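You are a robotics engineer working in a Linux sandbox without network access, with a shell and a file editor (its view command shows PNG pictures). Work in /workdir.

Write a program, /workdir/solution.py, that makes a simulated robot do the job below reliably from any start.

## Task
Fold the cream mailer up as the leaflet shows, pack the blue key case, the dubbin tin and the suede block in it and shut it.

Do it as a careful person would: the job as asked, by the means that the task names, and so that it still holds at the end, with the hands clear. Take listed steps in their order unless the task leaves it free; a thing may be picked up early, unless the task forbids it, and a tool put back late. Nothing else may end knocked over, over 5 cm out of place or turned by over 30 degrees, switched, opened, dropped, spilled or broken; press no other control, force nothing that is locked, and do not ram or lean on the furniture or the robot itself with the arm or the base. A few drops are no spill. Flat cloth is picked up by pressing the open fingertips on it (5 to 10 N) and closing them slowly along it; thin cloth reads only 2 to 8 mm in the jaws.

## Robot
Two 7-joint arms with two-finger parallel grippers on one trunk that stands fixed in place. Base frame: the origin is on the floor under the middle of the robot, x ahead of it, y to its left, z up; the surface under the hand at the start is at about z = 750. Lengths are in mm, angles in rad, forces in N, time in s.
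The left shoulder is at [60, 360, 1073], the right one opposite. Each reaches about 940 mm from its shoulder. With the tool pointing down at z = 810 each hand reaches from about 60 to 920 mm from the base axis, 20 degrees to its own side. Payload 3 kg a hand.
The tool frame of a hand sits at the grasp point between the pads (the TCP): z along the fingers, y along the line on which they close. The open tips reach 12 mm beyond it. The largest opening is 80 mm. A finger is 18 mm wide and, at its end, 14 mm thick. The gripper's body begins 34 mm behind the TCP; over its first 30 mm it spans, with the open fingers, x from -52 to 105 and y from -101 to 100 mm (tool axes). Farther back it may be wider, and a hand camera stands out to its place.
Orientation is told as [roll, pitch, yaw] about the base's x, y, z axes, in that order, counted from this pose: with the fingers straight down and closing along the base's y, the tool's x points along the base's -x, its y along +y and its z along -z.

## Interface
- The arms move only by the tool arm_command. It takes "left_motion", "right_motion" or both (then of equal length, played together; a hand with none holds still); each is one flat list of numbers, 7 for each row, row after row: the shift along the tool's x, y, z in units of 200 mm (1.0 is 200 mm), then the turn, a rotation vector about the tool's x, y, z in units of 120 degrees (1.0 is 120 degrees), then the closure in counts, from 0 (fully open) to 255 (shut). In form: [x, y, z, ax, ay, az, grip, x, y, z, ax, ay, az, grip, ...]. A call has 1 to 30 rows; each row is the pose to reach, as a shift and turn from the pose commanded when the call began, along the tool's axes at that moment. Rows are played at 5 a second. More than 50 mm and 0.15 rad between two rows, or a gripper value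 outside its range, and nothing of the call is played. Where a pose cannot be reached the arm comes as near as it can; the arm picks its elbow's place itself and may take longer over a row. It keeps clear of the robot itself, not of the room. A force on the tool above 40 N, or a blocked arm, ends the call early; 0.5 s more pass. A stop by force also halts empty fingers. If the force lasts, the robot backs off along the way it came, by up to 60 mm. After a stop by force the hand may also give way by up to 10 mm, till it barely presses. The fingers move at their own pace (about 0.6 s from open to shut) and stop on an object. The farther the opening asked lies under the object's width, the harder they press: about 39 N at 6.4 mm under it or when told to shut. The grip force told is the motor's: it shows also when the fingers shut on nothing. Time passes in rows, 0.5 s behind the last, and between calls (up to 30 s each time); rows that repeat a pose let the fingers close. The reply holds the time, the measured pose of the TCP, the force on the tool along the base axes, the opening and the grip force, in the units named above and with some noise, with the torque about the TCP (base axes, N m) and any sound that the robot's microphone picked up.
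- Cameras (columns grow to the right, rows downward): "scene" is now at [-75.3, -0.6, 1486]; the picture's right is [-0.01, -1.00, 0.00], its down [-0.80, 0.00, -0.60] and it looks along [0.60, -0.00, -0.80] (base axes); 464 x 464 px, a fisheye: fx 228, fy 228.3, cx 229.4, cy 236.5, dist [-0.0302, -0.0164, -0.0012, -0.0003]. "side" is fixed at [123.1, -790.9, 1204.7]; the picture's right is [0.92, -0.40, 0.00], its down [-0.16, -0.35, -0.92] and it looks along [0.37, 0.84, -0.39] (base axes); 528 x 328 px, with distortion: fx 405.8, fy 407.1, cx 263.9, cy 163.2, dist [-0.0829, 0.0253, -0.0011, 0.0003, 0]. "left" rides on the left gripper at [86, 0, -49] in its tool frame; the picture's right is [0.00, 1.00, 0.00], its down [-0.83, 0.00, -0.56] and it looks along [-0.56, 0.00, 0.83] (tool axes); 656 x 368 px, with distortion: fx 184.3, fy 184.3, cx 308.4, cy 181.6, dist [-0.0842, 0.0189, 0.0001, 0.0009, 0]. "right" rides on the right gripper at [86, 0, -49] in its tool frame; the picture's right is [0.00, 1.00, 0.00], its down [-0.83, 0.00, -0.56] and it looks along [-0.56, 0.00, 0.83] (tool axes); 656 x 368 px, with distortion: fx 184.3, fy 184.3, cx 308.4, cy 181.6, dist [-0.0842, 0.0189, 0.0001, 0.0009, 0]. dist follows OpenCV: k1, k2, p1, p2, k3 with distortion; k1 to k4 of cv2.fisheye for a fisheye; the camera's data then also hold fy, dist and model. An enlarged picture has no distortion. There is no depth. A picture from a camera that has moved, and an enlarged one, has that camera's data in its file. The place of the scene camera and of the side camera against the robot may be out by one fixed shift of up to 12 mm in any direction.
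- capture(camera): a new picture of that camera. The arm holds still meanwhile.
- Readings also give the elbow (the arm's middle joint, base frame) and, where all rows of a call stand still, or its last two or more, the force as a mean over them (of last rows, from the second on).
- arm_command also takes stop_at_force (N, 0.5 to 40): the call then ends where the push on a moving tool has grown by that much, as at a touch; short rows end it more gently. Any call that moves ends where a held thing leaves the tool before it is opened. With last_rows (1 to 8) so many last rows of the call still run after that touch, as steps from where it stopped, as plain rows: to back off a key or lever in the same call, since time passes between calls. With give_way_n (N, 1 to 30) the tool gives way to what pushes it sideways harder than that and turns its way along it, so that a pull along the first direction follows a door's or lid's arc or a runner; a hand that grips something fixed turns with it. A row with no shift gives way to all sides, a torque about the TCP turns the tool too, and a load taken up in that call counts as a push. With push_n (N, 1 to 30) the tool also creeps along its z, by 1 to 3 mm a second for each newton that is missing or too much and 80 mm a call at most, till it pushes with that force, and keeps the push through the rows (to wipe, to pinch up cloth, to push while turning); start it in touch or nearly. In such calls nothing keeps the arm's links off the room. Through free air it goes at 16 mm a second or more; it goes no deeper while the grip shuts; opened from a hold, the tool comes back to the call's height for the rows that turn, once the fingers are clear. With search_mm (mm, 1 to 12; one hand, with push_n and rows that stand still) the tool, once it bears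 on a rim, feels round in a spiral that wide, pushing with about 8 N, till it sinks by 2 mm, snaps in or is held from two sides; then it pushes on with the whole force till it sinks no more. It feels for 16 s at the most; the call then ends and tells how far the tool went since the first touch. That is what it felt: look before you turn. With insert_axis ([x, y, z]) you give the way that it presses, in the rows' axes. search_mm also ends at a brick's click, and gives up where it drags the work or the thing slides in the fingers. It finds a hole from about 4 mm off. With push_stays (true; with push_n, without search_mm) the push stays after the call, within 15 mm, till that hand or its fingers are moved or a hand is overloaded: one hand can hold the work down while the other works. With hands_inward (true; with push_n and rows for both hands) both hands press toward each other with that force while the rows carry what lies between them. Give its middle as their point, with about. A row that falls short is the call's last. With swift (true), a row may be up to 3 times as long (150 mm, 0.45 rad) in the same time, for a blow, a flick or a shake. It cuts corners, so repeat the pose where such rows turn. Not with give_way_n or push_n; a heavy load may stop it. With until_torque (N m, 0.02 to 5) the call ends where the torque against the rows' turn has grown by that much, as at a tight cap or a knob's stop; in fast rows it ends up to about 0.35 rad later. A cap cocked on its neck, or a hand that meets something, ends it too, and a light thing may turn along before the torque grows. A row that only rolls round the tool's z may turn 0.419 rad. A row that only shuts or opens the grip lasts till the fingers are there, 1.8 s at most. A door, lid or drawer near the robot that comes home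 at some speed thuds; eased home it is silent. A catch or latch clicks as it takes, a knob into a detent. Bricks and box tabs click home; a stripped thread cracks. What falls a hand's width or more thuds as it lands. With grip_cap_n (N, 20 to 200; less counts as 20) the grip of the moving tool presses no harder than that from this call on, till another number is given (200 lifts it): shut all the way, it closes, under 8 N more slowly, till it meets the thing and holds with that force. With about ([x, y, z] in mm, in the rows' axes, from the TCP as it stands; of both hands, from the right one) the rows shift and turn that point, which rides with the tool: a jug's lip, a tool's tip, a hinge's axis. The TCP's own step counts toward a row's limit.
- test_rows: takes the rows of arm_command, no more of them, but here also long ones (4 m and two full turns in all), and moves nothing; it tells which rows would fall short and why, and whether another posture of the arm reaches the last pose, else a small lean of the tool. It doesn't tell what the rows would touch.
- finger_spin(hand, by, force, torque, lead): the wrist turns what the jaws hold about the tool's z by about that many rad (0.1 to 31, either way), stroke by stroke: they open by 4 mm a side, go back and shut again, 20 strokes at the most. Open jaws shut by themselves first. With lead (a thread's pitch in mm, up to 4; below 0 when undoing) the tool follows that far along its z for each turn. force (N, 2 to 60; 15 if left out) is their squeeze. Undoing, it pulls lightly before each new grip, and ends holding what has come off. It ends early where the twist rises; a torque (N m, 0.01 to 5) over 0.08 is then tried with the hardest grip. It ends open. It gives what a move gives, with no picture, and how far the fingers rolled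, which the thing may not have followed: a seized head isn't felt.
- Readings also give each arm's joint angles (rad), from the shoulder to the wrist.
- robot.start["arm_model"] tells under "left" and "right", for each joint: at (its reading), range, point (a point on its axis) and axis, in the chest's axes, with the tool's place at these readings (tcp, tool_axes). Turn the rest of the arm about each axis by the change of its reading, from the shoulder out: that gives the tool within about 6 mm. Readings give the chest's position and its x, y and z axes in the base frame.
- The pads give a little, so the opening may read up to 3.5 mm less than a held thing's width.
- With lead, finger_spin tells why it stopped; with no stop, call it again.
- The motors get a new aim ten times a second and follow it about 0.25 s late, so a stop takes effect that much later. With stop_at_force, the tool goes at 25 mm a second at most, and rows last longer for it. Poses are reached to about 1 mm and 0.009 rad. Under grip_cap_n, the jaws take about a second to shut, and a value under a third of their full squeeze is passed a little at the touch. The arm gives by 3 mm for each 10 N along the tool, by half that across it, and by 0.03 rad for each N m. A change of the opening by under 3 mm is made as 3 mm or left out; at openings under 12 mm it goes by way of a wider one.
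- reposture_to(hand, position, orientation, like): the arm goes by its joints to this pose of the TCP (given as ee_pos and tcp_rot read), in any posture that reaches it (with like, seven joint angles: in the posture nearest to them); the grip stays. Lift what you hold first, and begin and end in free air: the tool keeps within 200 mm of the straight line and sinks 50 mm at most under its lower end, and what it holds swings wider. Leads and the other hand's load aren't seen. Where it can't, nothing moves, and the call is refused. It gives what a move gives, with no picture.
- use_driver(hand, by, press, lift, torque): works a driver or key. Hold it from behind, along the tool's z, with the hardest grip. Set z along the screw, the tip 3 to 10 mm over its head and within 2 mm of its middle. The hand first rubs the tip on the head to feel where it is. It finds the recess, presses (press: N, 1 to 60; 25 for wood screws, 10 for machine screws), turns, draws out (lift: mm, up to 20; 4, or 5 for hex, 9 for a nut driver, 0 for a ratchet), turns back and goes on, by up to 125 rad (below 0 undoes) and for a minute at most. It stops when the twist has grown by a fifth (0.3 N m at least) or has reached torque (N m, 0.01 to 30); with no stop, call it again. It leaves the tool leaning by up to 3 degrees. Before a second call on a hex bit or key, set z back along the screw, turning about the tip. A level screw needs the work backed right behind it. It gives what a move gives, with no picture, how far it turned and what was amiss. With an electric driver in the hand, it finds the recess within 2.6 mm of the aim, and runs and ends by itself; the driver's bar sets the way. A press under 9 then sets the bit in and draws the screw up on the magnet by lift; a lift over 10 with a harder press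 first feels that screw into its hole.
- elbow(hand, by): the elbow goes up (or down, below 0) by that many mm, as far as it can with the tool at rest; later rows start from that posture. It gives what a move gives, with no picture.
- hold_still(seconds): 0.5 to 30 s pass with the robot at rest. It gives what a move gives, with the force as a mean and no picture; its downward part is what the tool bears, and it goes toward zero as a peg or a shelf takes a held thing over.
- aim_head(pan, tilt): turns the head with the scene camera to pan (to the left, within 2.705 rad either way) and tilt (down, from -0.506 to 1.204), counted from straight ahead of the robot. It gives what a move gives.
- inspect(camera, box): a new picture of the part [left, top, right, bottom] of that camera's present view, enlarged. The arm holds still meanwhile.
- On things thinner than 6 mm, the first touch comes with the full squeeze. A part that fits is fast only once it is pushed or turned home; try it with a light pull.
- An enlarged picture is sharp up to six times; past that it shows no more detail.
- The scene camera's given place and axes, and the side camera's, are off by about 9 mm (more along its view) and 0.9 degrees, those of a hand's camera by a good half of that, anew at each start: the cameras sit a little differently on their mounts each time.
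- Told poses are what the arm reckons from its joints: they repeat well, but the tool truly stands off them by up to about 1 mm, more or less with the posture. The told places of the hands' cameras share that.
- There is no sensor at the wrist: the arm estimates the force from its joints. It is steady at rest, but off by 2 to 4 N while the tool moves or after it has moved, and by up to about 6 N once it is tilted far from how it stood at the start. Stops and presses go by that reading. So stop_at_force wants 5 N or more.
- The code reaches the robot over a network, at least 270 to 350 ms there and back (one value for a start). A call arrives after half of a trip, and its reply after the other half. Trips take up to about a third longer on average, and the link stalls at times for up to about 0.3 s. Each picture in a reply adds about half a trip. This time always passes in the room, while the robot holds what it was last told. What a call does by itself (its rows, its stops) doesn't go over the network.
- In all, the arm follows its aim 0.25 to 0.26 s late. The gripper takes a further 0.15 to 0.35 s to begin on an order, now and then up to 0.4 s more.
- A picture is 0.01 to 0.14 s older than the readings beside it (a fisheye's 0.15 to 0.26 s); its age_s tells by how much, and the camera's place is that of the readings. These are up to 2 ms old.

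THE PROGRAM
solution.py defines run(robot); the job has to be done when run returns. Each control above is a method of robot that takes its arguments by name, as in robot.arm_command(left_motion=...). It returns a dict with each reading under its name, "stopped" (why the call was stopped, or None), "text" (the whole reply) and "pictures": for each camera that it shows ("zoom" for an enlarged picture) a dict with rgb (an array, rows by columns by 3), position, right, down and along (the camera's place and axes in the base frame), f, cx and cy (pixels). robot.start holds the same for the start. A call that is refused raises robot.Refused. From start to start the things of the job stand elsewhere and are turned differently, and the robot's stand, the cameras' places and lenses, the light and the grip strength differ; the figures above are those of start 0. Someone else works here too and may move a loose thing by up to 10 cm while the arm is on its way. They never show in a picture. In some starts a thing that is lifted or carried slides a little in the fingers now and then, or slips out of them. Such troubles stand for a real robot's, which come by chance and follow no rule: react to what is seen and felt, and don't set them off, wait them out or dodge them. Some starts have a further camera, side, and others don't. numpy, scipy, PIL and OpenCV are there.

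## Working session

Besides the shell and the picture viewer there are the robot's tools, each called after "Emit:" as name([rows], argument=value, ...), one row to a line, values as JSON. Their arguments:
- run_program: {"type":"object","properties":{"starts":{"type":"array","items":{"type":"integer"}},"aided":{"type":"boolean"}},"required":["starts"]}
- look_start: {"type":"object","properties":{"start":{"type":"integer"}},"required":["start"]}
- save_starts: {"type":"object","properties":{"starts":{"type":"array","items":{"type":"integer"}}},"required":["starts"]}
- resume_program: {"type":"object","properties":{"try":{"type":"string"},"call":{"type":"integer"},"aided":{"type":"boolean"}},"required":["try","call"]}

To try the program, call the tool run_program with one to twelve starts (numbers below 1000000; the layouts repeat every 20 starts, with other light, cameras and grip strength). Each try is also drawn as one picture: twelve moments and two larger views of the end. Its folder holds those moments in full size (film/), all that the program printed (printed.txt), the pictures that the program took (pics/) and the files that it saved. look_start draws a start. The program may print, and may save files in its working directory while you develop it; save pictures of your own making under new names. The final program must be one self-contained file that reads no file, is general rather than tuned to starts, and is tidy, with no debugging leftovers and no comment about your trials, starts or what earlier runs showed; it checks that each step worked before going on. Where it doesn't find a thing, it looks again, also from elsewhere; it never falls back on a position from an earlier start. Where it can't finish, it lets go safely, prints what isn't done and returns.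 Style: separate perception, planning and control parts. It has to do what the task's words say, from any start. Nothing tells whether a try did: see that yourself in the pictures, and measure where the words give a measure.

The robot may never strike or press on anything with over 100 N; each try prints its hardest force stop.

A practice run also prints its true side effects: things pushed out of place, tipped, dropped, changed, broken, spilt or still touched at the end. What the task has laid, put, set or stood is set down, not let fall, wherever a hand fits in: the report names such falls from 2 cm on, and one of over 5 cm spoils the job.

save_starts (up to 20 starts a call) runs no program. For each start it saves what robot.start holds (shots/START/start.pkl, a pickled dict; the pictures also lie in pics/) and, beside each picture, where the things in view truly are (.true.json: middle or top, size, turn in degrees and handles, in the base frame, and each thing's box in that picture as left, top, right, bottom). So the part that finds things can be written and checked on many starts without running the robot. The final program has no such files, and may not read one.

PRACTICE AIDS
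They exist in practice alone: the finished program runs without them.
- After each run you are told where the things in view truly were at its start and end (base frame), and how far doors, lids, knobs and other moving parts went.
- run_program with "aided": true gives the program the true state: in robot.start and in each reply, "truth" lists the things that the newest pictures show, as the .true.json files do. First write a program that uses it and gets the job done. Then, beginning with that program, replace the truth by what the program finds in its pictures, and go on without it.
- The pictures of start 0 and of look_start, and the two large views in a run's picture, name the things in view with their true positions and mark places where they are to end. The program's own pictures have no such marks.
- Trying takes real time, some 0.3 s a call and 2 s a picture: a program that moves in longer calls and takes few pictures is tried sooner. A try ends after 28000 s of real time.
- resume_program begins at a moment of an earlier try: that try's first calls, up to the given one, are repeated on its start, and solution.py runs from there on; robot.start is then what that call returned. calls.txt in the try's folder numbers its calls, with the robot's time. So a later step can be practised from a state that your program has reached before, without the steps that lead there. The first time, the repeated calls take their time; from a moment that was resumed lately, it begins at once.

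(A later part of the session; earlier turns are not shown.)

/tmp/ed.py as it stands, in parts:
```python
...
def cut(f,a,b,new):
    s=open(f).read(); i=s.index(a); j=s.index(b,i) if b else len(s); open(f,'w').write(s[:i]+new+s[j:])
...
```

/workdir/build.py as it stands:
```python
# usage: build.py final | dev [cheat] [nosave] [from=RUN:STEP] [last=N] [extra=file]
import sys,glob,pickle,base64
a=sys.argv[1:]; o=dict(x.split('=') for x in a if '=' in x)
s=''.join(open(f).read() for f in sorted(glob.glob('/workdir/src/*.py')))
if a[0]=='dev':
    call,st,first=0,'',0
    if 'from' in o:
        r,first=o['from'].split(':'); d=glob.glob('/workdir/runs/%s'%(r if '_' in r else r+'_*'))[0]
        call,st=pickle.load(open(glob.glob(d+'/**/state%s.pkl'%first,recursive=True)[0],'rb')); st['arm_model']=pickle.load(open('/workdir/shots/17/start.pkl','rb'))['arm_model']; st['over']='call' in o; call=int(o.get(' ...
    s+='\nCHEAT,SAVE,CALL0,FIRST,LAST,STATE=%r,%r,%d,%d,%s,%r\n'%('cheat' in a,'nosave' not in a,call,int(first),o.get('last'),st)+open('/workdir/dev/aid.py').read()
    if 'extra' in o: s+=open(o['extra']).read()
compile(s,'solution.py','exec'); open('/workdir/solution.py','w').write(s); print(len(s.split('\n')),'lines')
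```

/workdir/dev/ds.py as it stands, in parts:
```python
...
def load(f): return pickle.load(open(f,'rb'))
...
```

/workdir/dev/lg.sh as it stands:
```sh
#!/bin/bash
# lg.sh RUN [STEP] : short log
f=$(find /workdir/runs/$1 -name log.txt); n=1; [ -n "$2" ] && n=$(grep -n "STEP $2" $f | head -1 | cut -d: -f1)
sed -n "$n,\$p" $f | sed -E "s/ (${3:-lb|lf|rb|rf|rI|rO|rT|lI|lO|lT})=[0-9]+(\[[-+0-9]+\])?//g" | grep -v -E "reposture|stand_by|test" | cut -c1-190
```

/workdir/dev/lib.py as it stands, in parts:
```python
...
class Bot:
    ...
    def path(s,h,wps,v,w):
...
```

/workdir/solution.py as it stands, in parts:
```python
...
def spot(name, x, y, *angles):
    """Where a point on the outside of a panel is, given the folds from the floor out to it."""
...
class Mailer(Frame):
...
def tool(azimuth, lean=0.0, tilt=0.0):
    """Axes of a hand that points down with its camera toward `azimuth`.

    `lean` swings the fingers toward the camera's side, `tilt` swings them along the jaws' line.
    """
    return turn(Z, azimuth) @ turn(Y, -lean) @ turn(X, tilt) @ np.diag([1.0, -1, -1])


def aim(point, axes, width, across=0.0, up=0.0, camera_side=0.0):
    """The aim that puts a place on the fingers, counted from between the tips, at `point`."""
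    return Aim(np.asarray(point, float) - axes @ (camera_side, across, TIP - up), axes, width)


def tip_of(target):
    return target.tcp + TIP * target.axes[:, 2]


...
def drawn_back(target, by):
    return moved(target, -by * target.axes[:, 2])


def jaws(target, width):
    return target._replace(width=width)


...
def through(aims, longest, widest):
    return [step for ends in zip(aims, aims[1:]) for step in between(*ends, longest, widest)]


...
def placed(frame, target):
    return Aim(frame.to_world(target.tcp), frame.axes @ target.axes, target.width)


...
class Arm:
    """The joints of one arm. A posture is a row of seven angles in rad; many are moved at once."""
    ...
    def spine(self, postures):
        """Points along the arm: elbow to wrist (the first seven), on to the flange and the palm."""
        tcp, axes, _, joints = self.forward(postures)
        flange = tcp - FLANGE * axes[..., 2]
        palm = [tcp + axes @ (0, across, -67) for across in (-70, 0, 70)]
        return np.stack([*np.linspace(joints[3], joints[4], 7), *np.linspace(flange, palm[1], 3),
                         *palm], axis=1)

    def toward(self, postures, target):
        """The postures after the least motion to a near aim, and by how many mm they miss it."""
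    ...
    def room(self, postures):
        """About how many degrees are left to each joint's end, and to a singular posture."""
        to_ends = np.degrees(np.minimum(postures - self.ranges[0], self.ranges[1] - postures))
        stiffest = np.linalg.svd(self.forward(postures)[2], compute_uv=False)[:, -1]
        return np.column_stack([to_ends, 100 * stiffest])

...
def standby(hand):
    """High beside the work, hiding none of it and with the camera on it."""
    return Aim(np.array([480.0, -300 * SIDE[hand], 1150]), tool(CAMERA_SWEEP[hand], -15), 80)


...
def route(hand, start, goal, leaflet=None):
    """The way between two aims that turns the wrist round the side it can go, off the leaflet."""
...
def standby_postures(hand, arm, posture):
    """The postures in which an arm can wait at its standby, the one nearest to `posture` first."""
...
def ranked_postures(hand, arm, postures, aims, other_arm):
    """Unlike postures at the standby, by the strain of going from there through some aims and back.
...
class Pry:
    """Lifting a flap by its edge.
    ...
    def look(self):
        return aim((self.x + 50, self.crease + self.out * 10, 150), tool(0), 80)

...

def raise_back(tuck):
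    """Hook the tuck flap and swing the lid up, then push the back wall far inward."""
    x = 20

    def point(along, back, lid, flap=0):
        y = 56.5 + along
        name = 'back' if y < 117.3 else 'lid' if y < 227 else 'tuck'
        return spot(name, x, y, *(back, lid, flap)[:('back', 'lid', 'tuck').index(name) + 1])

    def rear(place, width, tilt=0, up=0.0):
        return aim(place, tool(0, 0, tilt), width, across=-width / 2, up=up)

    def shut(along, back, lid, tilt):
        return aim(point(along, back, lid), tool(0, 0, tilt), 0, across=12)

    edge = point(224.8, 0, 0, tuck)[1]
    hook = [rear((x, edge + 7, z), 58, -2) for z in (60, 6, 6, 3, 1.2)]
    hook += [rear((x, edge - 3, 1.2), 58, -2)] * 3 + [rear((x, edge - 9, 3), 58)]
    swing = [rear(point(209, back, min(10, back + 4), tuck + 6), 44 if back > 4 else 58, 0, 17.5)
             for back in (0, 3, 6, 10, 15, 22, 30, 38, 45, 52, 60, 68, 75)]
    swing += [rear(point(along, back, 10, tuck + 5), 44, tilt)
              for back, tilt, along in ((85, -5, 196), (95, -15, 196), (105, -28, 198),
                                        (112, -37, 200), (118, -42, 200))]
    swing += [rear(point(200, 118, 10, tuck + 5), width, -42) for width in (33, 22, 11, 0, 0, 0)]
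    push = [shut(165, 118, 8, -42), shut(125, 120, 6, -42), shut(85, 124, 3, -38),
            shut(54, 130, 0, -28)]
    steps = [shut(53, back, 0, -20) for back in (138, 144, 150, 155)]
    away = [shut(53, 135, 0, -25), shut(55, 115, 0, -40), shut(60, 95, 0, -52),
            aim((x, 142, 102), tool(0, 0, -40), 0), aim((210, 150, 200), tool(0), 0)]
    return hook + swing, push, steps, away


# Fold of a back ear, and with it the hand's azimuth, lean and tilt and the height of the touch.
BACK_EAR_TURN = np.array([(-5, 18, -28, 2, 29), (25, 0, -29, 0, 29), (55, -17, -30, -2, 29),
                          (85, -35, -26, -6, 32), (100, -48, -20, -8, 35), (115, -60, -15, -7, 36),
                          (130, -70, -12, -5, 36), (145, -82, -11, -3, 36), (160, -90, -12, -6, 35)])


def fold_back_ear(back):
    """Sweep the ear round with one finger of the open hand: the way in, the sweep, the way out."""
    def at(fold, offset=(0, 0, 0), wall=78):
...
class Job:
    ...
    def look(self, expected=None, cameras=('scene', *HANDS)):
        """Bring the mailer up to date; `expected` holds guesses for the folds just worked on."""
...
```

```bash
cd /workdir; for s in 60 63 68 69 70 71 72 73 75 78; do echo "== $s"; dev/lg.sh 057_start$s 3 | grep -E "swing:199[89]|swing:2000" | head -4 | sed -E 's/L\([^)]*\)\([^)]*\) w[0-9.]+ //' | cut -c1-150; done
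```

```text
== 60
#175 331s swing:1998 R(19.9 -47.5 186.4)(0 3 0) w44.4 | (-0 0 2) y0 t0 B=105 F=82 L=9 T=33 lf=-6 
#176 334s swing:1998 R(19.8 -66.6 153.8)(1 -2 3) w0.0 g26 | (-0 0 1) y0 t0 F=82 L=8 T=33 lf=-6 rf=-6 
#177 336s swing:1999 R(19.7 34.7 38.5)(0 -1 3) w0.0 g26 | (-0 0 1) y0 t0 B=129 F=82 L=1 lf=-6 
#178 338s swing:2000 R(19.9 31.8 35.4)(1 3 5) w0.0 g26 | (-0 0 1) y0 t0 B=135 F=82 L=1 lb=-1 lf=-6 rb=-1 
== 63
#194 370s swing:1998 R(20.4 -48.4 186.7)(-2 5 4) w44.2 | (2 1 2) y1 t0 B=104 F=78 L=9 T=35 
#195 373s swing:1998 R(19.6 -68.8 154.0)(-1 1 7) w0.0 g24 | (2 2 1) y1 t0 F=78 L=10 T=51 
#196 375s swing:1999 R(18.9 15.6 70.4)(-4 5 3) w0.0 g24 | (-1 39 1) y9 t0 B=32 F=77 L=127 T=51 lW=-1 rW=-1 !! stopped in row 9 (left hand): the force 
== 68
#234 450s swing:1998 R(19.4 -47.1 185.6)(1 2 1) w43.7 | (-0 -2 2) y-0 t0 B=104 F=82 L=9 T=34 lf=-6 
#235 452s swing:1998 R(19.3 -67.0 152.3)(-0 -2 4) w0.0 g26 | (-0 -2 1) y-0 t0 F=82 L=9 T=34 lf=-6 rf=-6 
#236 455s swing:1999 R(19.4 34.5 38.0)(1 -0 4) w0.0 g26 | (-0 -1 1) y-0 t0 B=128 F=82 lf=-6 
#237 457s swing:2000 R(19.5 30.6 34.7)(-1 0 4) w0.0 g26 | (-0 -2 1) y-0 t0 B=135 F=82 lf=-6 
== 69
#196 402s swing:1998 R(19.6 -46.4 187.8)(-3 2 2) w44.2 | (-0 -1 1) y-0 t0 B=103 F=79 L=9 T=35 
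#197 404s swing:1998 R(20.3 -67.3 154.0)(-2 -1 5) w0.0 g20 | (-0 -1 1) y-0 t0 F=79 L=9 T=37 
#198 407s swing:1999 R(19.6 34.4 41.4)(-1 0 7) w0.0 g20 | (-2 12 1) y3 t0 B=136 F=79 L=3 lb=-1 rb=-1 
#199 408s swing:2000 R(19.7 32.8 38.4)(-0 2 8) w0.0 g20 | (-2 12 1) y3 t0 B=140 F=79 L=3 lb=-7 rb=-7 
== 70
#201 414s swing:1998 R(19.9 -46.8 186.6)(-1 -2 1) w43.8 | (-0 -2 2) y-0 t0 B=105 F=79 L=9 T=30 
#202 416s swing:1998 R(20.0 -66.6 153.4)(0 -1 1) w0.0 g17 | (-0 -2 1) y-0 t0 F=79 L=7 T=28 
#203 419s swing:1999 R(19.8 34.2 38.2)(-0 -2 2) w0.0 g17 | (-0 0 1) y-0 t0 B=130 F=79 L=1 
#204 421s swing:2000 R(19.8 31.0 34.8)(1 1 2) w0.0 g16 | (-0 -1 1) y-0 t0 B=136 F=79 L=1 lb=-1 rb=-1 
== 71
#319 629s swing:1998 R(19.6 -49.2 186.6)(1 -0 1) w43.6 | (-0 -3 2) y-1 t0 B=104 F=81 L=9 T=35 lf=-5 
#320 632s swing:1998 R(19.6 -68.4 154.3)(0 -4 5) w0.0 g28 | (-0 -2 1) y-1 t0 F=81 L=10 T=38 lf=-5 rf=-5 
#321 635s swing:1999 R(19.8 33.4 41.0)(-0 -2 8) w0.0 g28 | (-2 10 1) y2 t0 B=136 F=81 L=2 lb=-1 lf=-5 rb=-1 
#322 636s swing:2000 R(19.5 31.7 38.1)(1 3 9) w0.0 g28 | (-2 10 1) y2 t0 B=140 F=81 L=2 lb=-7 lf=-5 rb=-7 
== 72
#176 334s swing:1998 R(19.3 -47.2 188.0)(1 1 1) w43.7 | (1 -1 2) y-0 t0 B=104 F=82 L=9 T=29 lf=-5 
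#177 336s swing:1998 R(19.9 -66.6 155.1)(-0 2 2) w0.0 g17 | (1 -1 2) y-0 t0 F=82 L=7 T=27 lf=-5 rf=-5 
#178 339s swing:1999 R(20.0 34.4 39.2)(0 -0 1) w0.0 g17 | (1 -1 1) y-0 t0 B=128 F=82 L=1 lf=-5 
#179 340s swing:2000 R(19.9 30.4 35.8)(1 2 5) w0.0 g17 | (1 -1 1) y-0 t0 B=135 F=82 L=1 lf=-5 
== 73
#210 425s swing:1998 R(18.9 -46.0 188.1)(-1 -1 2) w44.0 | (-1 -1 2) y-1 t0 B=104 F=82 L=9 T=35 lf=-5 
#211 428s swing:1998 R(19.1 -66.5 155.3)(-0 -6 6) w0.0 g22 | (-1 -0 1) y-1 t0 F=82 L=10 T=40 lf=-5 rf=-5 
#212 430s swing:1999 R(20.2 -35.8 139.4)(-0 -2 -0) w0.0 g22 | (-11 41 2) y10 t0 F=81 L=8 T=31 lf=-5 rf=-5 !! stopped in row 4 (left hand): the force o
== 75
#199 390s swing:1998 R(20.3 -47.4 188.0)(-1 2 3) w43.5 | (0 -2 1) y0 t0 B=104 F=82 L=9 T=32 lf=-6 
#200 392s swing:1998 R(20.3 -67.4 154.3)(-2 1 2) w0.0 g18 | (0 -2 1) y0 t0 F=82 L=8 T=30 lf=-6 rf=-6 
#201 395s swing:1999 R(20.3 33.1 39.4)(-1 1 4) w0.0 g19 | (0 -2 1) y0 t0 B=128 F=82 L=1 lf=-6 
#202 397s swing:2000 R(20.9 30.9 35.8)(-2 4 3) w0.0 g18 | (0 -2 1) y0 t0 B=134 F=82 L=1 lf=-6 
== 78
#322 627s swing:1998 R(21.2 -47.1 185.6)(1 1 4) w43.6 | (0 -3 2) y-0 t0 B=104 F=79 L=9 T=34 
#323 630s swing:1998 R(20.9 -66.8 152.5)(-1 -1 5) w0.0 g34 | (0 -3 1) y-0 t0 F=79 L=8 T=32 
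#324 632s swing:1999 R(20.4 35.2 38.9)(0 2 3) w0.0 g34 | (0 -2 2) y-0 t0 B=126 F=79 L=1 
#325 634s swing:2000 R(20.6 30.1 35.4)(0 2 4) w0.0 g34 | (0 -3 1) y-0 t0 B=134 F=79 L=1 
```

```bash
cd /workdir; dev/lg.sh 057_start73 3 "rI|rO|rT|lI|lO|lT" | sed -n '/#212/,$p' | sed -E 's/L\([^)]*\)\([^)]*\) w[0-9.]+ //' | grep -E "look|swing|sweep|STEP|back_off" | head -34 | cut -c1-150; sed -n 1,60p src/c_planning.py | head -5; grep -n "^def aim" -A14 src/*.py | cut -d- -f3-; grep -n "^def spot" -A14 src/*.py | cut -d- -f3-; grep -n "^def tool" -A8 src/*.py | cut -d- -f3-
```

```text
#212 430s swing:1999 R(20.2 -35.8 139.4)(-0 -2 -0) w0.0 g22 | (-11 41 2) y10 t0 F=81 L=8 T=31 lf=-5 rf=-5 !! stopped in row 4 (left hand): the force o
#214 433s back_off:1626 R(19.0 -36.5 146.8)(-1 -2 -0) w24.6 | (-11 39 2) y9 t0 F=81 L=8 T=31 lf=-5 rf=-5 
#215 435s back_off:1626 R(19.8 10.6 268.2)(-0 -1 -1) w25.0 | (-11 39 2) y9 t0 B=68 F=81 L=2 T=30 lf=-5 
   look 11s s0.61 at (454.2 48.4 -80.5) err (0.4 0.1 0.3) B=69 F=81 T=28 lf=-5 rO=-1 rW=1 rf=-5
   look 10s s0.61 at (454.2 48.5 -80.5) err (0.0 0.2 0.3) B=68 F=80 L=3 T=27[-2] lf=-5 rO=-1 rW=3[+3] rf=-6
== STEP 4 turn the ears in (call 225)
   look 1s s0.69 at (453.2 48.0 -80.4) err (-0.0 -0.0 0.5) B=68 F=81 L=2 T=27[-2] lf=-5 rO=-1 rW=3[+3] rf=-6
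   look 1s s0.69 at (490.7 38.6 -89.5) err (0.4 -0.1 0.4) B=63 F=82 L=1 T=27[-2] lf=-5 rO=-1 rW=3[+3] rf=-6
   look 2s s0.61 at (489.7 38.9 -89.7) err (-0.0 -1.3 0.3) B=64 F=81 L=1 T=27[-2] lf=-5 rO=-1 rW=3[+3] rf=-6
#248 510s sweep:2025 R(200.4 46.5 107.2)(-1 -0 1) w75.8 | (-0 1 2) y-0 t0 lf=-5 rf=-5 
#249 511s sweep:2026 R(147.3 46.4 17.3)(1 -1 2) w75.8 | (-0 1 2) y-0 t0 lf=-5 rf=-5 
#250 517s sweep:2027 R(17.0 36.5 38.2)(-1 1 1) w76.0 | (-0 0 1) y-0 t0 B=58 F=72 L=1 lf=-5 rb=146 
#251 521s sweep:2028 R(150.5 -50.6 130.2)(-1 1 1) w75.8 | (-0 0 2) y-0 t0 lf=-5 rb=76 rf=-6 
   look 2s s0.64 at (489.1 38.4 -89.9) err (0.5 -1.2 0.0) B=58 F=71 L=1 T=27[-2] lf=-5 rO=-1 rW=3 rb=76 rf=-6
#258 536s sweep:2025 R(130.8 -96.5 97.1)(-1 1 1) w0.0 g21 | (-1 1 2) y-0 t0 F=72 lf=-5 rb=76 rf=-6 
#259 537s sweep:2026 R(130.1 -84.3 17.3)(-1 3 2) w0.0 g22 | (-1 1 2) y-0 t0 F=72 lf=-5 rb=76 rf=-6 
#260 542s sweep:2027 R(65.1 -38.8 25.7)(1 1 1) w0.0 g22 | (-1 3 2) y-0 t0 B=58 F=76 lf=-5 rb=76 rf=164 
#261 544s sweep:2028 R(199.4 -39.5 140.8)(-0 2 0) w0.0 g22 | (-1 3 2) y-0 t0 lf=-5 rb=76 rf=86 
   look 2s s0.65 at (491.0 38.6 -89.6) err (0.3 -1.3 0.4) B=58 F=73 L=1 T=27 lf=-5 rO=-1 rW=3 rb=76 rf=88
#275 572s sweep:2025 R(203.5 0.7 4.8)(0 -2 15) w70.1 | (-0 1 1) y-0 t0 lf=-5 rb=76 rf=86 
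#276 574s sweep:2026 R(203.4 0.7 4.8)(0 -2 15) w70.1 | (-0 1 1) y-0 t0 lf=-5 rb=76 rf=86 
#277 580s sweep:2027 R(203.3 0.8 4.8)(0 0 15) w70.1 | (-0 -1 1) y1 t0 B=57 F=73 L=1 lb=146 rb=76 rf=86 
#278 584s sweep:2028 R(203.3 0.8 4.8)(1 1 14) w70.1 | (-0 -1 2) y1 t0 lb=77 lf=-5 rb=76 rf=86 
   look 3s s0.60 at (489.3 39.6 -89.3) err (-0.6 -1.4 -0.2) B=57 F=72 L=1 T=27 lb=78 lf=-5 rO=-1 rW=3[+3] rb=76 rf=88
#285 599s sweep:2025 g22 R(204.3 1.6 4.8)(0 -0 16) w69.9 | (1 2 2) y0 t0 F=73 lb=77 lf=-5 rb=76 rf=86 
#286 601s sweep:2026 g22 R(204.3 1.6 4.8)(0 0 16) w69.9 | (1 2 2) y0 t0 F=73 lb=77 lf=-5 rb=76 rf=86 
#287 605s sweep:2027 g22 R(204.4 1.8 4.8)(1 1 15) w70.1 | (1 3 2) y-1 t0 F=75 lb=77 lf=165 rb=76 rf=86 
#288 608s sweep:2028 g22 R(204.3 1.8 4.8)(-0 1 15) w70.1 | (1 3 2) y-1 t0 lb=77 lf=87 rb=76 rf=86 
   look 2s s0.59 at (491.2 39.2 -89.7) err (-0.2 -1.3 0.2) B=57 F=74 T=27 lb=78 lf=88 rO=-1 rW=3[+3] rb=76 rf=88
== STEP 5 roll the right wall over (call 294)
   look 1s s0.61 at (491.0 38.9 -89.7) err (-0.0 -1.0 0.3) B=57 F=74 L=1 T=27 lb=78 lf=88 rO=-1 rW=3[+3] rb=76 rf=88
   look 4s s0.60 at (490.1 41.0 -89.3) err (-0.2 -1.7 -0.3) B=59 F=82 T=27 lb=78 lf=88 rW=3[+3] rb=76 rf=88
#339 714s back_off:1626 R(85.4 -7.0 40.6)(-1 2 2) w47.8 | (2 2 1) y0 t0 F=85 lb=73 lf=85 rb=88 rf=89 
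#340 716s back_off:1626 R(85.7 -7.9 180.0)(-1 2 -0) w47.7 | (2 1 1) y0 t0 B=76 F=85 T=29 lb=73 lf=86 


# =================================================================================================
# Planning: the use of the table
# =================================================================================================
src/a_geometry.py:169:def aim(point, axes, width, across=0.0, up=0.0, camera_side=0.0):
    """The aim that puts a place on the fingers, counted from between the tips, at `point`."""
    return Aim(np.asarray(point, float) - axes @ (camera_side, across, TIP - up), axes, width)


def tip_of(target):
    return target.tcp + TIP * target.axes[:, 2]


def moved(target, by):
    return target._replace(tcp=target.tcp + by)


def drawn_back(target, by):
    return moved(target, -by * target.axes[:, 2])
src/a_geometry.py:105:def spot(name, x, y, *angles):
    """Where a point on the outside of a panel is, given the folds from the floor out to it."""
    point = np.array([x, y, 0, 1.0])
    for angle in reversed(angles):
        point = hinge(name, angle) @ point
        name = PANELS[name].parent
    return point[:3]


@dataclass
class Frame:
    """A place on the table with a heading."""
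    x: float
    y: float
    yaw: float
src/a_geometry.py:161:def tool(azimuth, lean=0.0, tilt=0.0):
    """Axes of a hand that points down with its camera toward `azimuth`.

    `lean` swings the fingers toward the camera's side, `tilt` swings them along the jaws' line.
    """
    return turn(Z, azimuth) @ turn(Y, -lean) @ turn(X, tilt) @ np.diag([1.0, -1, -1])


def aim(point, axes, width, across=0.0, up=0.0, camera_side=0.0):
```

```bash
cd /workdir; for s in 60 68 69 70 71 72 75 78; do dev/lg.sh 057_start$s 3 | grep -A1 -E "swing:2001" | tail -1 | cut -c1-120;  dev/lg.sh 057_start$s 3 | grep -B1 -E "swing:1997" | head -1 | cut -c1-120; done; echo; dev/lg.sh 057_start73 3 | grep -B1 -E "swing:1997" | head -1
```

```text
   look 2s s0.55 at (333.0 -15.4 -91.4) err (0.4 0.2 -0.3) B=82 F=81 T=26
   look 1s s0.74 at (332.6 -15.4 -91.3) err (0.3 -0.7 -0.3) F=81 T=26
   look 3s s0.56 at (397.1 -0.2 -91.4) err (-0.1 0.5 0.3) B=81 F=81 T=28
   look 2s s0.73 at (398.9 -0.2 -91.0) err (0.2 0.6 0.1) F=80 T=28
   look 3s s0.59 at (393.0 92.3 -87.0) err (-0.1 0.3 0.1) B=85 F=77 T=28
   look 1s s0.77 at (382.2 90.9 -89.6) err (0.0 0.4 0.4) F=77 T=28
   look 3s s0.57 at (338.6 -15.7 -89.8) err (0.6 1.1 0.0) B=82 F=77 L=1 T=24
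   look 1s s0.78 at (338.8 -15.0 -89.7) err (-0.0 0.5 0.2) F=78 T=24
   look 2s s0.48 at (447.1 2.2 -86.9) err (0.9 1.0 0.1) B=94[+9] F=80 L=-13[-14] T=29 lI=-1 rT=-2
   look 1s s0.72 at (437.5 0.8 -89.3) err (0.4 1.2 0.5) F=81 T=29 lI=-1 rT=-2
   look 3s s0.54 at (338.6 -8.5 -90.5) err (-0.8 0.2 -0.2) B=81 F=81 T=25 rT=-2
   look 1s s0.72 at (340.5 -8.1 -89.8) err (-1.2 -0.1 -0.1) F=81 T=25 rT=-2
   look 3s s0.58 at (417.7 1.2 -90.5) err (-0.2 1.2 -0.4) B=82 F=81 T=27
   look 2s s0.75 at (418.9 1.4 -90.0) err (-0.4 0.7 -0.0) F=81 T=27
   look 2s s0.59 at (420.4 35.5 -89.2) err (0.3 1.1 -0.0) B=82 F=78 T=28
   look 2s s0.77 at (423.0 36.1 -88.6) err (-0.1 1.3 0.4) F=77 T=28

   look 2s s0.75 at (415.0 38.5 -90.1) err (1.0 -0.4 0.1) F=80 L=1 T=25[-4]
```

```bash
cd /workdir; grep -n "^def ranked_postures" -B1 -A32 src/c_planning.py | cut -d- -f2- ; grep -n "^class Arm" -A62 src/a_geometry.py | cut -d- -f2-; cat /tmp/ed.py; ls dev
```

```text
54:def ranked_postures(hand, arm, postures, aims, other_arm):
    """Unlike postures at the standby, by the strain of going from there through some aims and back.

    Strain is a joint near its end, a forearm near the other arm or an elbow near the trunk. The
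    first of the postures is the present one and the second the natural one; both are preferred.
    """
    way = (route(hand, standby(hand), aims[0]) + through(aims, 40, 10)
           + route(hand, aims[-1], standby(hand)))
    strain, moving = 0, postures
    for step in way:
        moving, miss = arm.toward(moving, step)
        forearm = arm.spine(moving)[:, :7]
        gap = np.linalg.norm(forearm[:, :, None] - other_arm, axis=-1).min(axis=(1, 2))
        elbow, wrist = forearm[:, 0], forearm[:, -1]
        strain = np.maximum(strain, np.column_stack([
            13 - arm.room(moving), 5 * miss, (200 - gap) / 4, (-130 - elbow[:, 0]) / 8,
            (150 - wrist[:, 0]) / 4, (200 + SIDE[hand] * elbow[:, 1]) / 40]))
    cost = (strain ** 2).sum(1) / 8 + 3 * np.linalg.norm(postures - postures[1], axis=1)
    cost[0] -= 1
    ranked = []
    for posture in postures[np.argsort(cost)]:
        if all(np.linalg.norm(posture - better) > 0.7 for better in ranked):
            ranked.append(posture)
    return ranked


def work_places(bench):
    """Where the blank lies to have its back raised, and where the rest is done."""
    middle = (bench.left + bench.right) / 2
    y = float(np.clip(0, middle - 60, middle + 60))
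    near = max(min(bench.foot_at([y - 90, y + 90]).min() - 372, 430), bench.front + 58)
    far = min(bench.foot_at([y - 200, y + 200]).min() - 225, max(near + 40, 490))
    off_left_shoulder = np.clip(345 - near, 0, 50)
280:class Arm:
    """The joints of one arm. A posture is a row of seven angles in rad; many are moved at once."""

    def __init__(self, model, chest):
        self.points, self.tcp = np.add(model['point'], chest), np.add(model['tcp'], chest)
        self.axes, self.tool_axes = np.array(model['axis']), np.array(model['tool_axes']).T
        self.zero, self.ranges = np.array(model['at']), np.array(model['range']).T

    def forward(self, postures):
        """Tool points, tool axes, Jacobians (lengths in units of 300 mm) and the joints' places."""
        rotation, shift, points, axes = np.eye(3)[None], np.zeros(3), [], []
        for point, axis, angles in zip(self.points, self.axes, (postures - self.zero).T):
            rotation, place = (rotation @ Rotation.from_rotvec(np.outer(angles, axis)).as_matrix(),
                               rotation @ point + shift)
            shift = place - rotation @ point
            points.append(rotation @ point + shift)
            axes.append(rotation @ axis)
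        tcp = rotation @ self.tcp + shift
        jacobian = np.dstack([np.cross(axes, tcp - points) / 300, axes]).transpose(1, 2, 0)
        return tcp, rotation @ self.tool_axes, jacobian, points

    def spine(self, postures):
        """Points along the arm: elbow to wrist (the first seven), on to the flange and the palm."""
        tcp, axes, _, joints = self.forward(postures)
        flange = tcp - FLANGE * axes[..., 2]
        palm = [tcp + axes @ (0, across, -67) for across in (-70, 0, 70)]
        return np.stack([*np.linspace(joints[3], joints[4], 7), *np.linspace(flange, palm[1], 3),
                         *palm], axis=1)

    def toward(self, postures, target):
        """The postures after the least motion to a near aim, and by how many mm they miss it."""
        for _ in range(8):
            tcp, axes, jacobian, _ = self.forward(postures)
            spin = Rotation.from_matrix(target.axes @ axes.transpose(0, 2, 1)).as_rotvec()
            error = np.hstack([(target.tcp - tcp) / 300, spin])[..., None]
            if np.abs(error).max() < 0.003:
                break
            across = jacobian.transpose(0, 2, 1)
            step = across @ np.linalg.solve(jacobian @ across + 1e-3 * np.eye(6), error)
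            postures = postures + np.clip(step[..., 0], -0.4, 0.4)
        return postures, 300 * np.linalg.norm(error, axis=(1, 2))

    def room(self, postures):
        """About how many degrees are left to each joint's end, and to a singular posture."""
        to_ends = np.degrees(np.minimum(postures - self.ranges[0], self.ranges[1] - postures))
        stiffest = np.linalg.svd(self.forward(postures)[2], compute_uv=False)[:, -1]
        return np.column_stack([to_ends, 100 * stiffest])

    def swings(self, posture, target):
        """The postures at an aim with the elbow swung round either way from the given one."""
        postures, last = np.array([posture, posture]), None
        found = [posture]
        for _ in range(12):
            idle = np.linalg.svd(self.forward(postures)[2])[2][:, -1]
            last = idle * np.array([[1], [-1]]) if last is None else idle * np.sign(
                (idle * last).sum(1, keepdims=True))
            postures, _ = self.toward(postures + 0.2 * last, target)
            found += list(postures)
        return np.array(found)
def sub(f,a,b,n=1):
    s=open(f).read(); assert s.count(a)>=1,(f,a)
    if n==1: assert s.count(a)==1,(f,a,s.count(a))
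    open(f,'w').write(s.replace(a,b))
def cut(f,a,b,new):
    s=open(f).read(); i=s.index(a); j=s.index(b,i) if b else len(s); open(f,'w').write(s[:i]+new+s[j:])
G,V,P,C=('/workdir/src/'+n for n in('a_geometry.py','b_perception.py','c_planning.py','d_control.py'))
aid.py
calls.py
ds.py
e1.py
e2.py
e3.py
e4.py
e5.py
e6.py
e7.py
e8.py
e9.py
geo.py
ik.py
kin.py
lg.sh
lib.py
mk_things.py
mock.py
ops.py
ops2.py
ops3.py
ops4.py
reach.py
rect.py
show.py
t_cal.py
t_look.py
t_res.py
t_res2.py
t_survey.py
t_thing.py
things.pkl
top.py
x_pry.py
x_pry2.py
```

```bash
cd /workdir; sed -n 1,150p src/c_planning.py
```

```text
# =================================================================================================
# Planning: the use of the table
# =================================================================================================

CLEAR_OF_BOX = 260.0    # a hand works freely this far to the side of the mailer's middle
SHOULDER = np.array([60.0, 360, 1073])
CAMERA_SWEEP = {'right': 270.0, 'left': 90.0}   # middle of the azimuths that each wrist reaches


def standby(hand):
    """High beside the work, hiding none of it and with the camera on it."""
    return Aim(np.array([480.0, -300 * SIDE[hand], 1150]), tool(CAMERA_SWEEP[hand], -15), 80)


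def over_blank(hand, blank, azimuth):
    x, y, _ = blank.to_world(BLANK_MIDDLE)
    return aim((x + 55 * cos(azimuth) - 15, y - 160 * SIDE[hand], TABLE_Z + 210), tool(azimuth), 80)


def route(hand, start, goal, leaflet=None):
    """The way between two aims that turns the wrist round the side it can go, off the leaflet."""
    first, last = (wrap(azimuth_of(target) - CAMERA_SWEEP[hand]) for target in (start, goal))
    halfway = between(start, goal, np.linalg.norm(goal.tcp - start.tcp) / 2 + 1e-3, np.inf)[0]
    corners = [start, goal]
    if abs(first - last) > 150:
        corners.insert(1, halfway._replace(axes=tool(CAMERA_SWEEP[hand] + (first + last) / 2)))
    way = through(corners, 39, 7.9)
    if leaflet is not None:
        room = min(25, *(clearance(end, leaflet) - 1 for end in (start, goal)))
        for index in range(len(way) - 1):
            while clearance(way[index], leaflet) < room:
                way[index] = moved(way[index], -8 * X)
    return way + [goal]


def overreach(hand, target):
    """By how much the flange is too near its shoulder, or too far, at and just above an aim."""
    flanges = [drawn_back(target, FLANGE + by).tcp for by in (0, 100)]
    spans = np.linalg.norm(flanges - SHOULDER * (1, -SIDE[hand], 1), axis=1)
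    return max(0, 340 - spans.min(), spans.max() - 745)


def standby_postures(hand, arm, posture):
    """The postures in which an arm can wait at its standby, the one nearest to `posture` first."""
    postures = np.array([posture])
    tcp, axes, _, _ = arm.forward(postures)
    for step in route(hand, Aim(tcp[0], axes[0], 80), standby(hand)):
        postures, _ = arm.toward(postures, step)
    return arm.swings(postures[0], standby(hand))


def ranked_postures(hand, arm, postures, aims, other_arm):
    """Unlike postures at the standby, by the strain of going from there through some aims and back.

    Strain is a joint near its end, a forearm near the other arm or an elbow near the trunk. The
    first of the postures is the present one and the second the natural one; both are preferred.
    """
    way = (route(hand, standby(hand), aims[0]) + through(aims, 40, 10)
           + route(hand, aims[-1], standby(hand)))
    strain, moving = 0, postures
    for step in way:
        moving, miss = arm.toward(moving, step)
        forearm = arm.spine(moving)[:, :7]
        gap = np.linalg.norm(forearm[:, :, None] - other_arm, axis=-1).min(axis=(1, 2))
        elbow, wrist = forearm[:, 0], forearm[:, -1]
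        strain = np.maximum(strain, np.column_stack([
            13 - arm.room(moving), 5 * miss, (200 - gap) / 4, (-130 - elbow[:, 0]) / 8,
            (150 - wrist[:, 0]) / 4, (200 + SIDE[hand] * elbow[:, 1]) / 40]))
    cost = (strain ** 2).sum(1) / 8 + 3 * np.linalg.norm(postures - postures[1], axis=1)
    cost[0] -= 1
    ranked = []
    for posture in postures[np.argsort(cost)]:
        if all(np.linalg.norm(posture - better) > 0.7 for better in ranked):
            ranked.append(posture)
    return ranked


def work_places(bench):
    """Where the blank lies to have its back raised, and where the rest is done."""
    middle = (bench.left + bench.right) / 2
    y = float(np.clip(0, middle - 60, middle + 60))
    near = max(min(bench.foot_at([y - 90, y + 90]).min() - 372, 430), bench.front + 58)
    far = min(bench.foot_at([y - 200, y + 200]).min() - 225, max(near + 40, 490))
    off_left_shoulder = np.clip(345 - near, 0, 50)
    return Frame(min(near, far), y - off_left_shoulder, SQUARE), Frame(far, y, SQUARE)


def slide_path(start, goal, bench):
    """Poses that take the flat blank to its goal, off the leaflet and on the table."""
    outline = np.vstack([FLAT_OUTLINE, [(x, -160, 0) for x in (-70, 70)]])
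    spin = wrap(goal.yaw - start.yaw)
    first, last = start.to_world(BLANK_MIDDLE), goal.to_world(BLANK_MIDDLE)
    path = []
    for share in np.linspace(0, 1, int(abs(spin) / 8 + np.linalg.norm(last - first) / 40) + 2):
        yaw = start.yaw + share * spin
        pose = Frame(*(first + share * (last - first) - turn(Z, yaw) @ BLANK_MIDDLE)[:2], yaw)
        if abs(spin) > 40:
            pose.x += max(0, bench.front - pose.to_world(FLAT_OUTLINE)[:, 0].min())
        x, y, _ = pose.to_world(outline).T
        by_leaflet = (y > bench.foot[0, 1] - 40) & (y < bench.foot[1, 1] + 40)
        pose.x -= np.max((x + 30 - bench.foot_at(y))[by_leaflet], initial=0)
        path.append(pose)
    return path + [goal]


def split_path(path):
    """Cut a path into legs that a wrist can turn through without a new grip."""
    if abs(wrap(path[-1].yaw - path[0].yaw)) <= 125:
        return [path]
    cut = next(i for i, pose in enumerate(path) if abs(wrap(path[-1].yaw - pose.yaw)) < 100)
    return [path[:cut + 1], path[cut:]]


def finely(path):
    """Poses along a path at which no part of the blank moves fast, easing in and out."""
    poses = np.array([(pose.x, pose.y, pose.yaw) for pose in path])
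    poses[:, 2] = np.unwrap(poses[:, 2], period=360)
    steps = np.diff(poses, axis=0)
    along = np.r_[0, np.cumsum(np.hypot(*steps[:, :2].T) + 4.4 * np.abs(steps[:, 2]) + 1e-6)]
    count = int(along[-1] / 24) + 1
    stops = np.r_[0, 0.3, 1:count, count - 0.3, count] / count * along[-1]
    return [Frame(*(np.interp(stop, along, column) for column in poses.T)) for stop in stops]


def front_grip(mailer, goal_yaw):
    """The hand for the front wall of a turned blank, and whether it is used turned round."""
    spin = wrap(goal_yaw - mailer.yaw)
    hand = 'left' if mailer.to_world((0, -60, 0))[1] > 40 else 'right'
    azimuth = mailer.yaw + (180 if hand == 'left' else 0)
    return hand, abs(wrap(azimuth + spin / 2 - CAMERA_SWEEP[hand])) > 90


def thing_points(name, thing):
    length, width = THING_SIZE[name]
    share = 0.7 if length == width else 1.0
    return thing.to_world([(x * length * share, y * width * share, z)
                           for x in np.linspace(-0.5, 0.5, 9) for y in np.linspace(-0.5, 0.5, 5)
                           for z in (8, THING_HEIGHT)])


def card_points(mailer):
    return np.array([a + (b - a) * share for outline in mailer.outlines()
                     for a, b in zip(outline, np.roll(outline, 1, axis=0))
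                     for share in np.linspace(0, 1, 12)])


# A way to take a thing: the aim with open jaws, the thing's size between them, and how easy it is.
Grasp = namedtuple('Grasp', 'open span merit')
```

```bash
cd /workdir; cp -r src src_bak7; cat > /tmp/e1.py <<'EOF'
exec(open('/tmp/ed.py').read())
cut(P,'def raise_back(tuck):','# Fold of a back ear','''def raise_back(tuck):
    """Hook the tuck flap and swing the lid up, then push the back wall far inward.

    A pad that slides from the flap to the lid under load sticks and buckles both, so the lid is
    let spring back first and the fingertips get over the crease while it hardly presses.
    """
    x = 20

    def point(along, back, lid, flap=0):
        y = 56.5 + along
        name = 'back' if y < 117.3 else 'lid' if y < 227 else 'tuck'
        return spot(name, x, y, *(back, lid, flap)[:('back', 'lid', 'tuck').index(name) + 1])

    def rear(place, width, tilt=0, up=0.0):
        return aim(place, tool(0, 0, tilt), width, across=-width / 2, up=up)

    def shut(along, back, lid, tilt):
        return aim(point(along, back, lid, tuck), tool(0, 0, tilt), 0, across=12)

    edge = point(224.8, 0, 0, tuck)[1]
    hook = [rear((x, edge + 7, z), 58, -2) for z in (60, 6, 6, 3, 1.2)]
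    hook += [rear((x, edge - 3, 1.2), 58, -2)] * 3 + [rear((x, edge - 9, 3), 58)]
    swing = [rear(point(209, back, min(10, back + 4), tuck + 6), 44 if back > 4 else 58, 0, 17.5)
             for back in (0, 3, 6, 10, 15, 22, 30, 38, 45, 52, 60, 68, 75)]
    swing += [rear(point(along, back, lid, tuck + lid / 2), 44, tilt)
              for back, lid, tilt, along in ((85, 10, -5, 196), (95, 10, -15, 196),
                                             (105, 10, -28, 198), (112, 10, -37, 200),
                                             (118, 10, -40, 200), (105, 7, -38, 201),
                                             (90, 5, -35, 202), (74, 2, -35, 202))]
    behind = shut(179, 57, 1, -38)
    swing += [drawn_back(swing[-1], 40)] + [jaws(drawn_back(swing[-1], 40), 0)] * 2
    push = [drawn_back(behind, 32), behind, shut(177, 68, 2, -42), shut(165, 78, 3, -42),
            shut(158, 92, 5, -42), shut(145, 108, 7, -42), shut(120, 120, 6, -42),
            shut(85, 124, 3, -38), shut(54, 130, 0, -28)]
    steps = [shut(53, back, 0, -20) for back in (138, 144, 150, 155)]
    away = [shut(53, 135, 0, -25), shut(55, 115, 0, -40), shut(60, 95, 0, -52),
            aim((x, 142, 102), tool(0, 0, -40), 0), aim((210, 150, 200), tool(0), 0)]
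    return hook + swing, push, steps, away


''')
EOF
python3 /tmp/e1.py; python3 build.py final; cat > /tmp/r1.py <<'EOF'
import sys,pickle,numpy as np
sys.path.insert(0,'/workdir')
import solution as S
st=pickle.load(open('/workdir/shots/0/start.pkl','rb'))
arm=S.Arm(st['arm_model']['right'],st['chest position']); armL=S.Arm(st['arm_model']['left'],st['chest position'])
ps=S.standby_postures('right',arm,st['right_joint angles'])
pl=S.standby_postures('left',armL,st['left_joint angles'])
other=armL.spine(pl[:1])[0]
for (x,y) in ((320,-25),(335,-15),(382,91),(430,0),(430,60),(440,95),(430,-60)):
    m=S.Mailer(x,y,-90)
    a,b,c,d=S.raise_back(27)
    aims=[S.placed(m,t) for t in [S.Pry('tuck').look()]+a+b+c+d]
    best=S.ranked_postures('right',arm,np.vstack([ps[0],ps]),aims,other)[0]
    mv=best[None]
    for s in S.route('right',S.standby('right'),aims[0]): mv,_=arm.toward(mv,s)
    worst=[]
    for i,(p,q) in enumerate(zip(aims,aims[1:])):
        for s in S.through([p,q],40,10): mv,miss=arm.toward(mv,s)
        r=arm.room(mv)[0]; worst.append((round(r.min(),1),int(r.argmin()),i+1,round(miss[0],1)))
    print(x,y,len(a),sorted(worst)[:4])
for t in a[-12:]+b: print(np.round(S.tip_of(t)[1:]),t.width,end='; ')
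EOF
python3 /tmp/r1.py | sed 's/np.float64//g'
```

```text
2291 lines
320 -25 33 [((25.4), 3, 51, (0.0)), ((25.9), 3, 23, (0.0)), ((26.2), 3, 22, (1.1)), ((27.1), 3, 24, (0.0))]
335 -15 33 [((28.5), 3, 51, (0.0)), ((29.1), 3, 23, (0.0)), ((29.4), 3, 22, (1.0)), ((30.3), 3, 24, (0.0))]
382 91 33 [((19.1), 7, 34, (0.2)), ((24.8), 7, 35, (0.1)), ((27.2), 7, 50, (1.1)), ((28.5), 7, 36, (0.0))]
430 0 33 [((19.8), 7, 34, (0.2)), ((25.6), 7, 35, (0.1)), ((28.1), 7, 50, (1.1)), ((29.4), 7, 36, (0.0))]
430 60 33 [((0.2), 7, 34, (1.6)), ((16.6), 7, 35, (1.0)), ((20.2), 7, 50, (0.0)), ((22.2), 7, 36, (0.1))]
440 95 33 [((4.3), 7, 50, (0.8)), ((5.8), 3, 34, (33.8)), ((8.4), 7, 35, (9.2)), ((9.6), 7, 36, (1.2))]
430 -60 33 [((26.5), 7, 34, (0.1)), ((30.8), 7, 35, (0.0)), ((32.7), 7, 50, (1.0)), ((34.0), 7, 36, (0.9))]
[ 43. 187.] 44; [ 16. 195.] 44; [-16. 192.] 44; [-47. 186.] 44; [-68. 178.] 44; [-84. 167.] 44; [-41. 195.] 44; [ 12. 211.] 44; [ 76. 210.] 44; [ 99. 243.] 44; [ 99. 243.] 0; [ 99. 243.] 0; [179. 172.] 0; [159. 146.] 0; [126. 160.] 0; [ 96. 156.] 0; [ 53. 151.] 0; [ 12. 128.] 0; [ 1. 95.] 0; [19. 65.] 0; [34. 38.] 0; 
```

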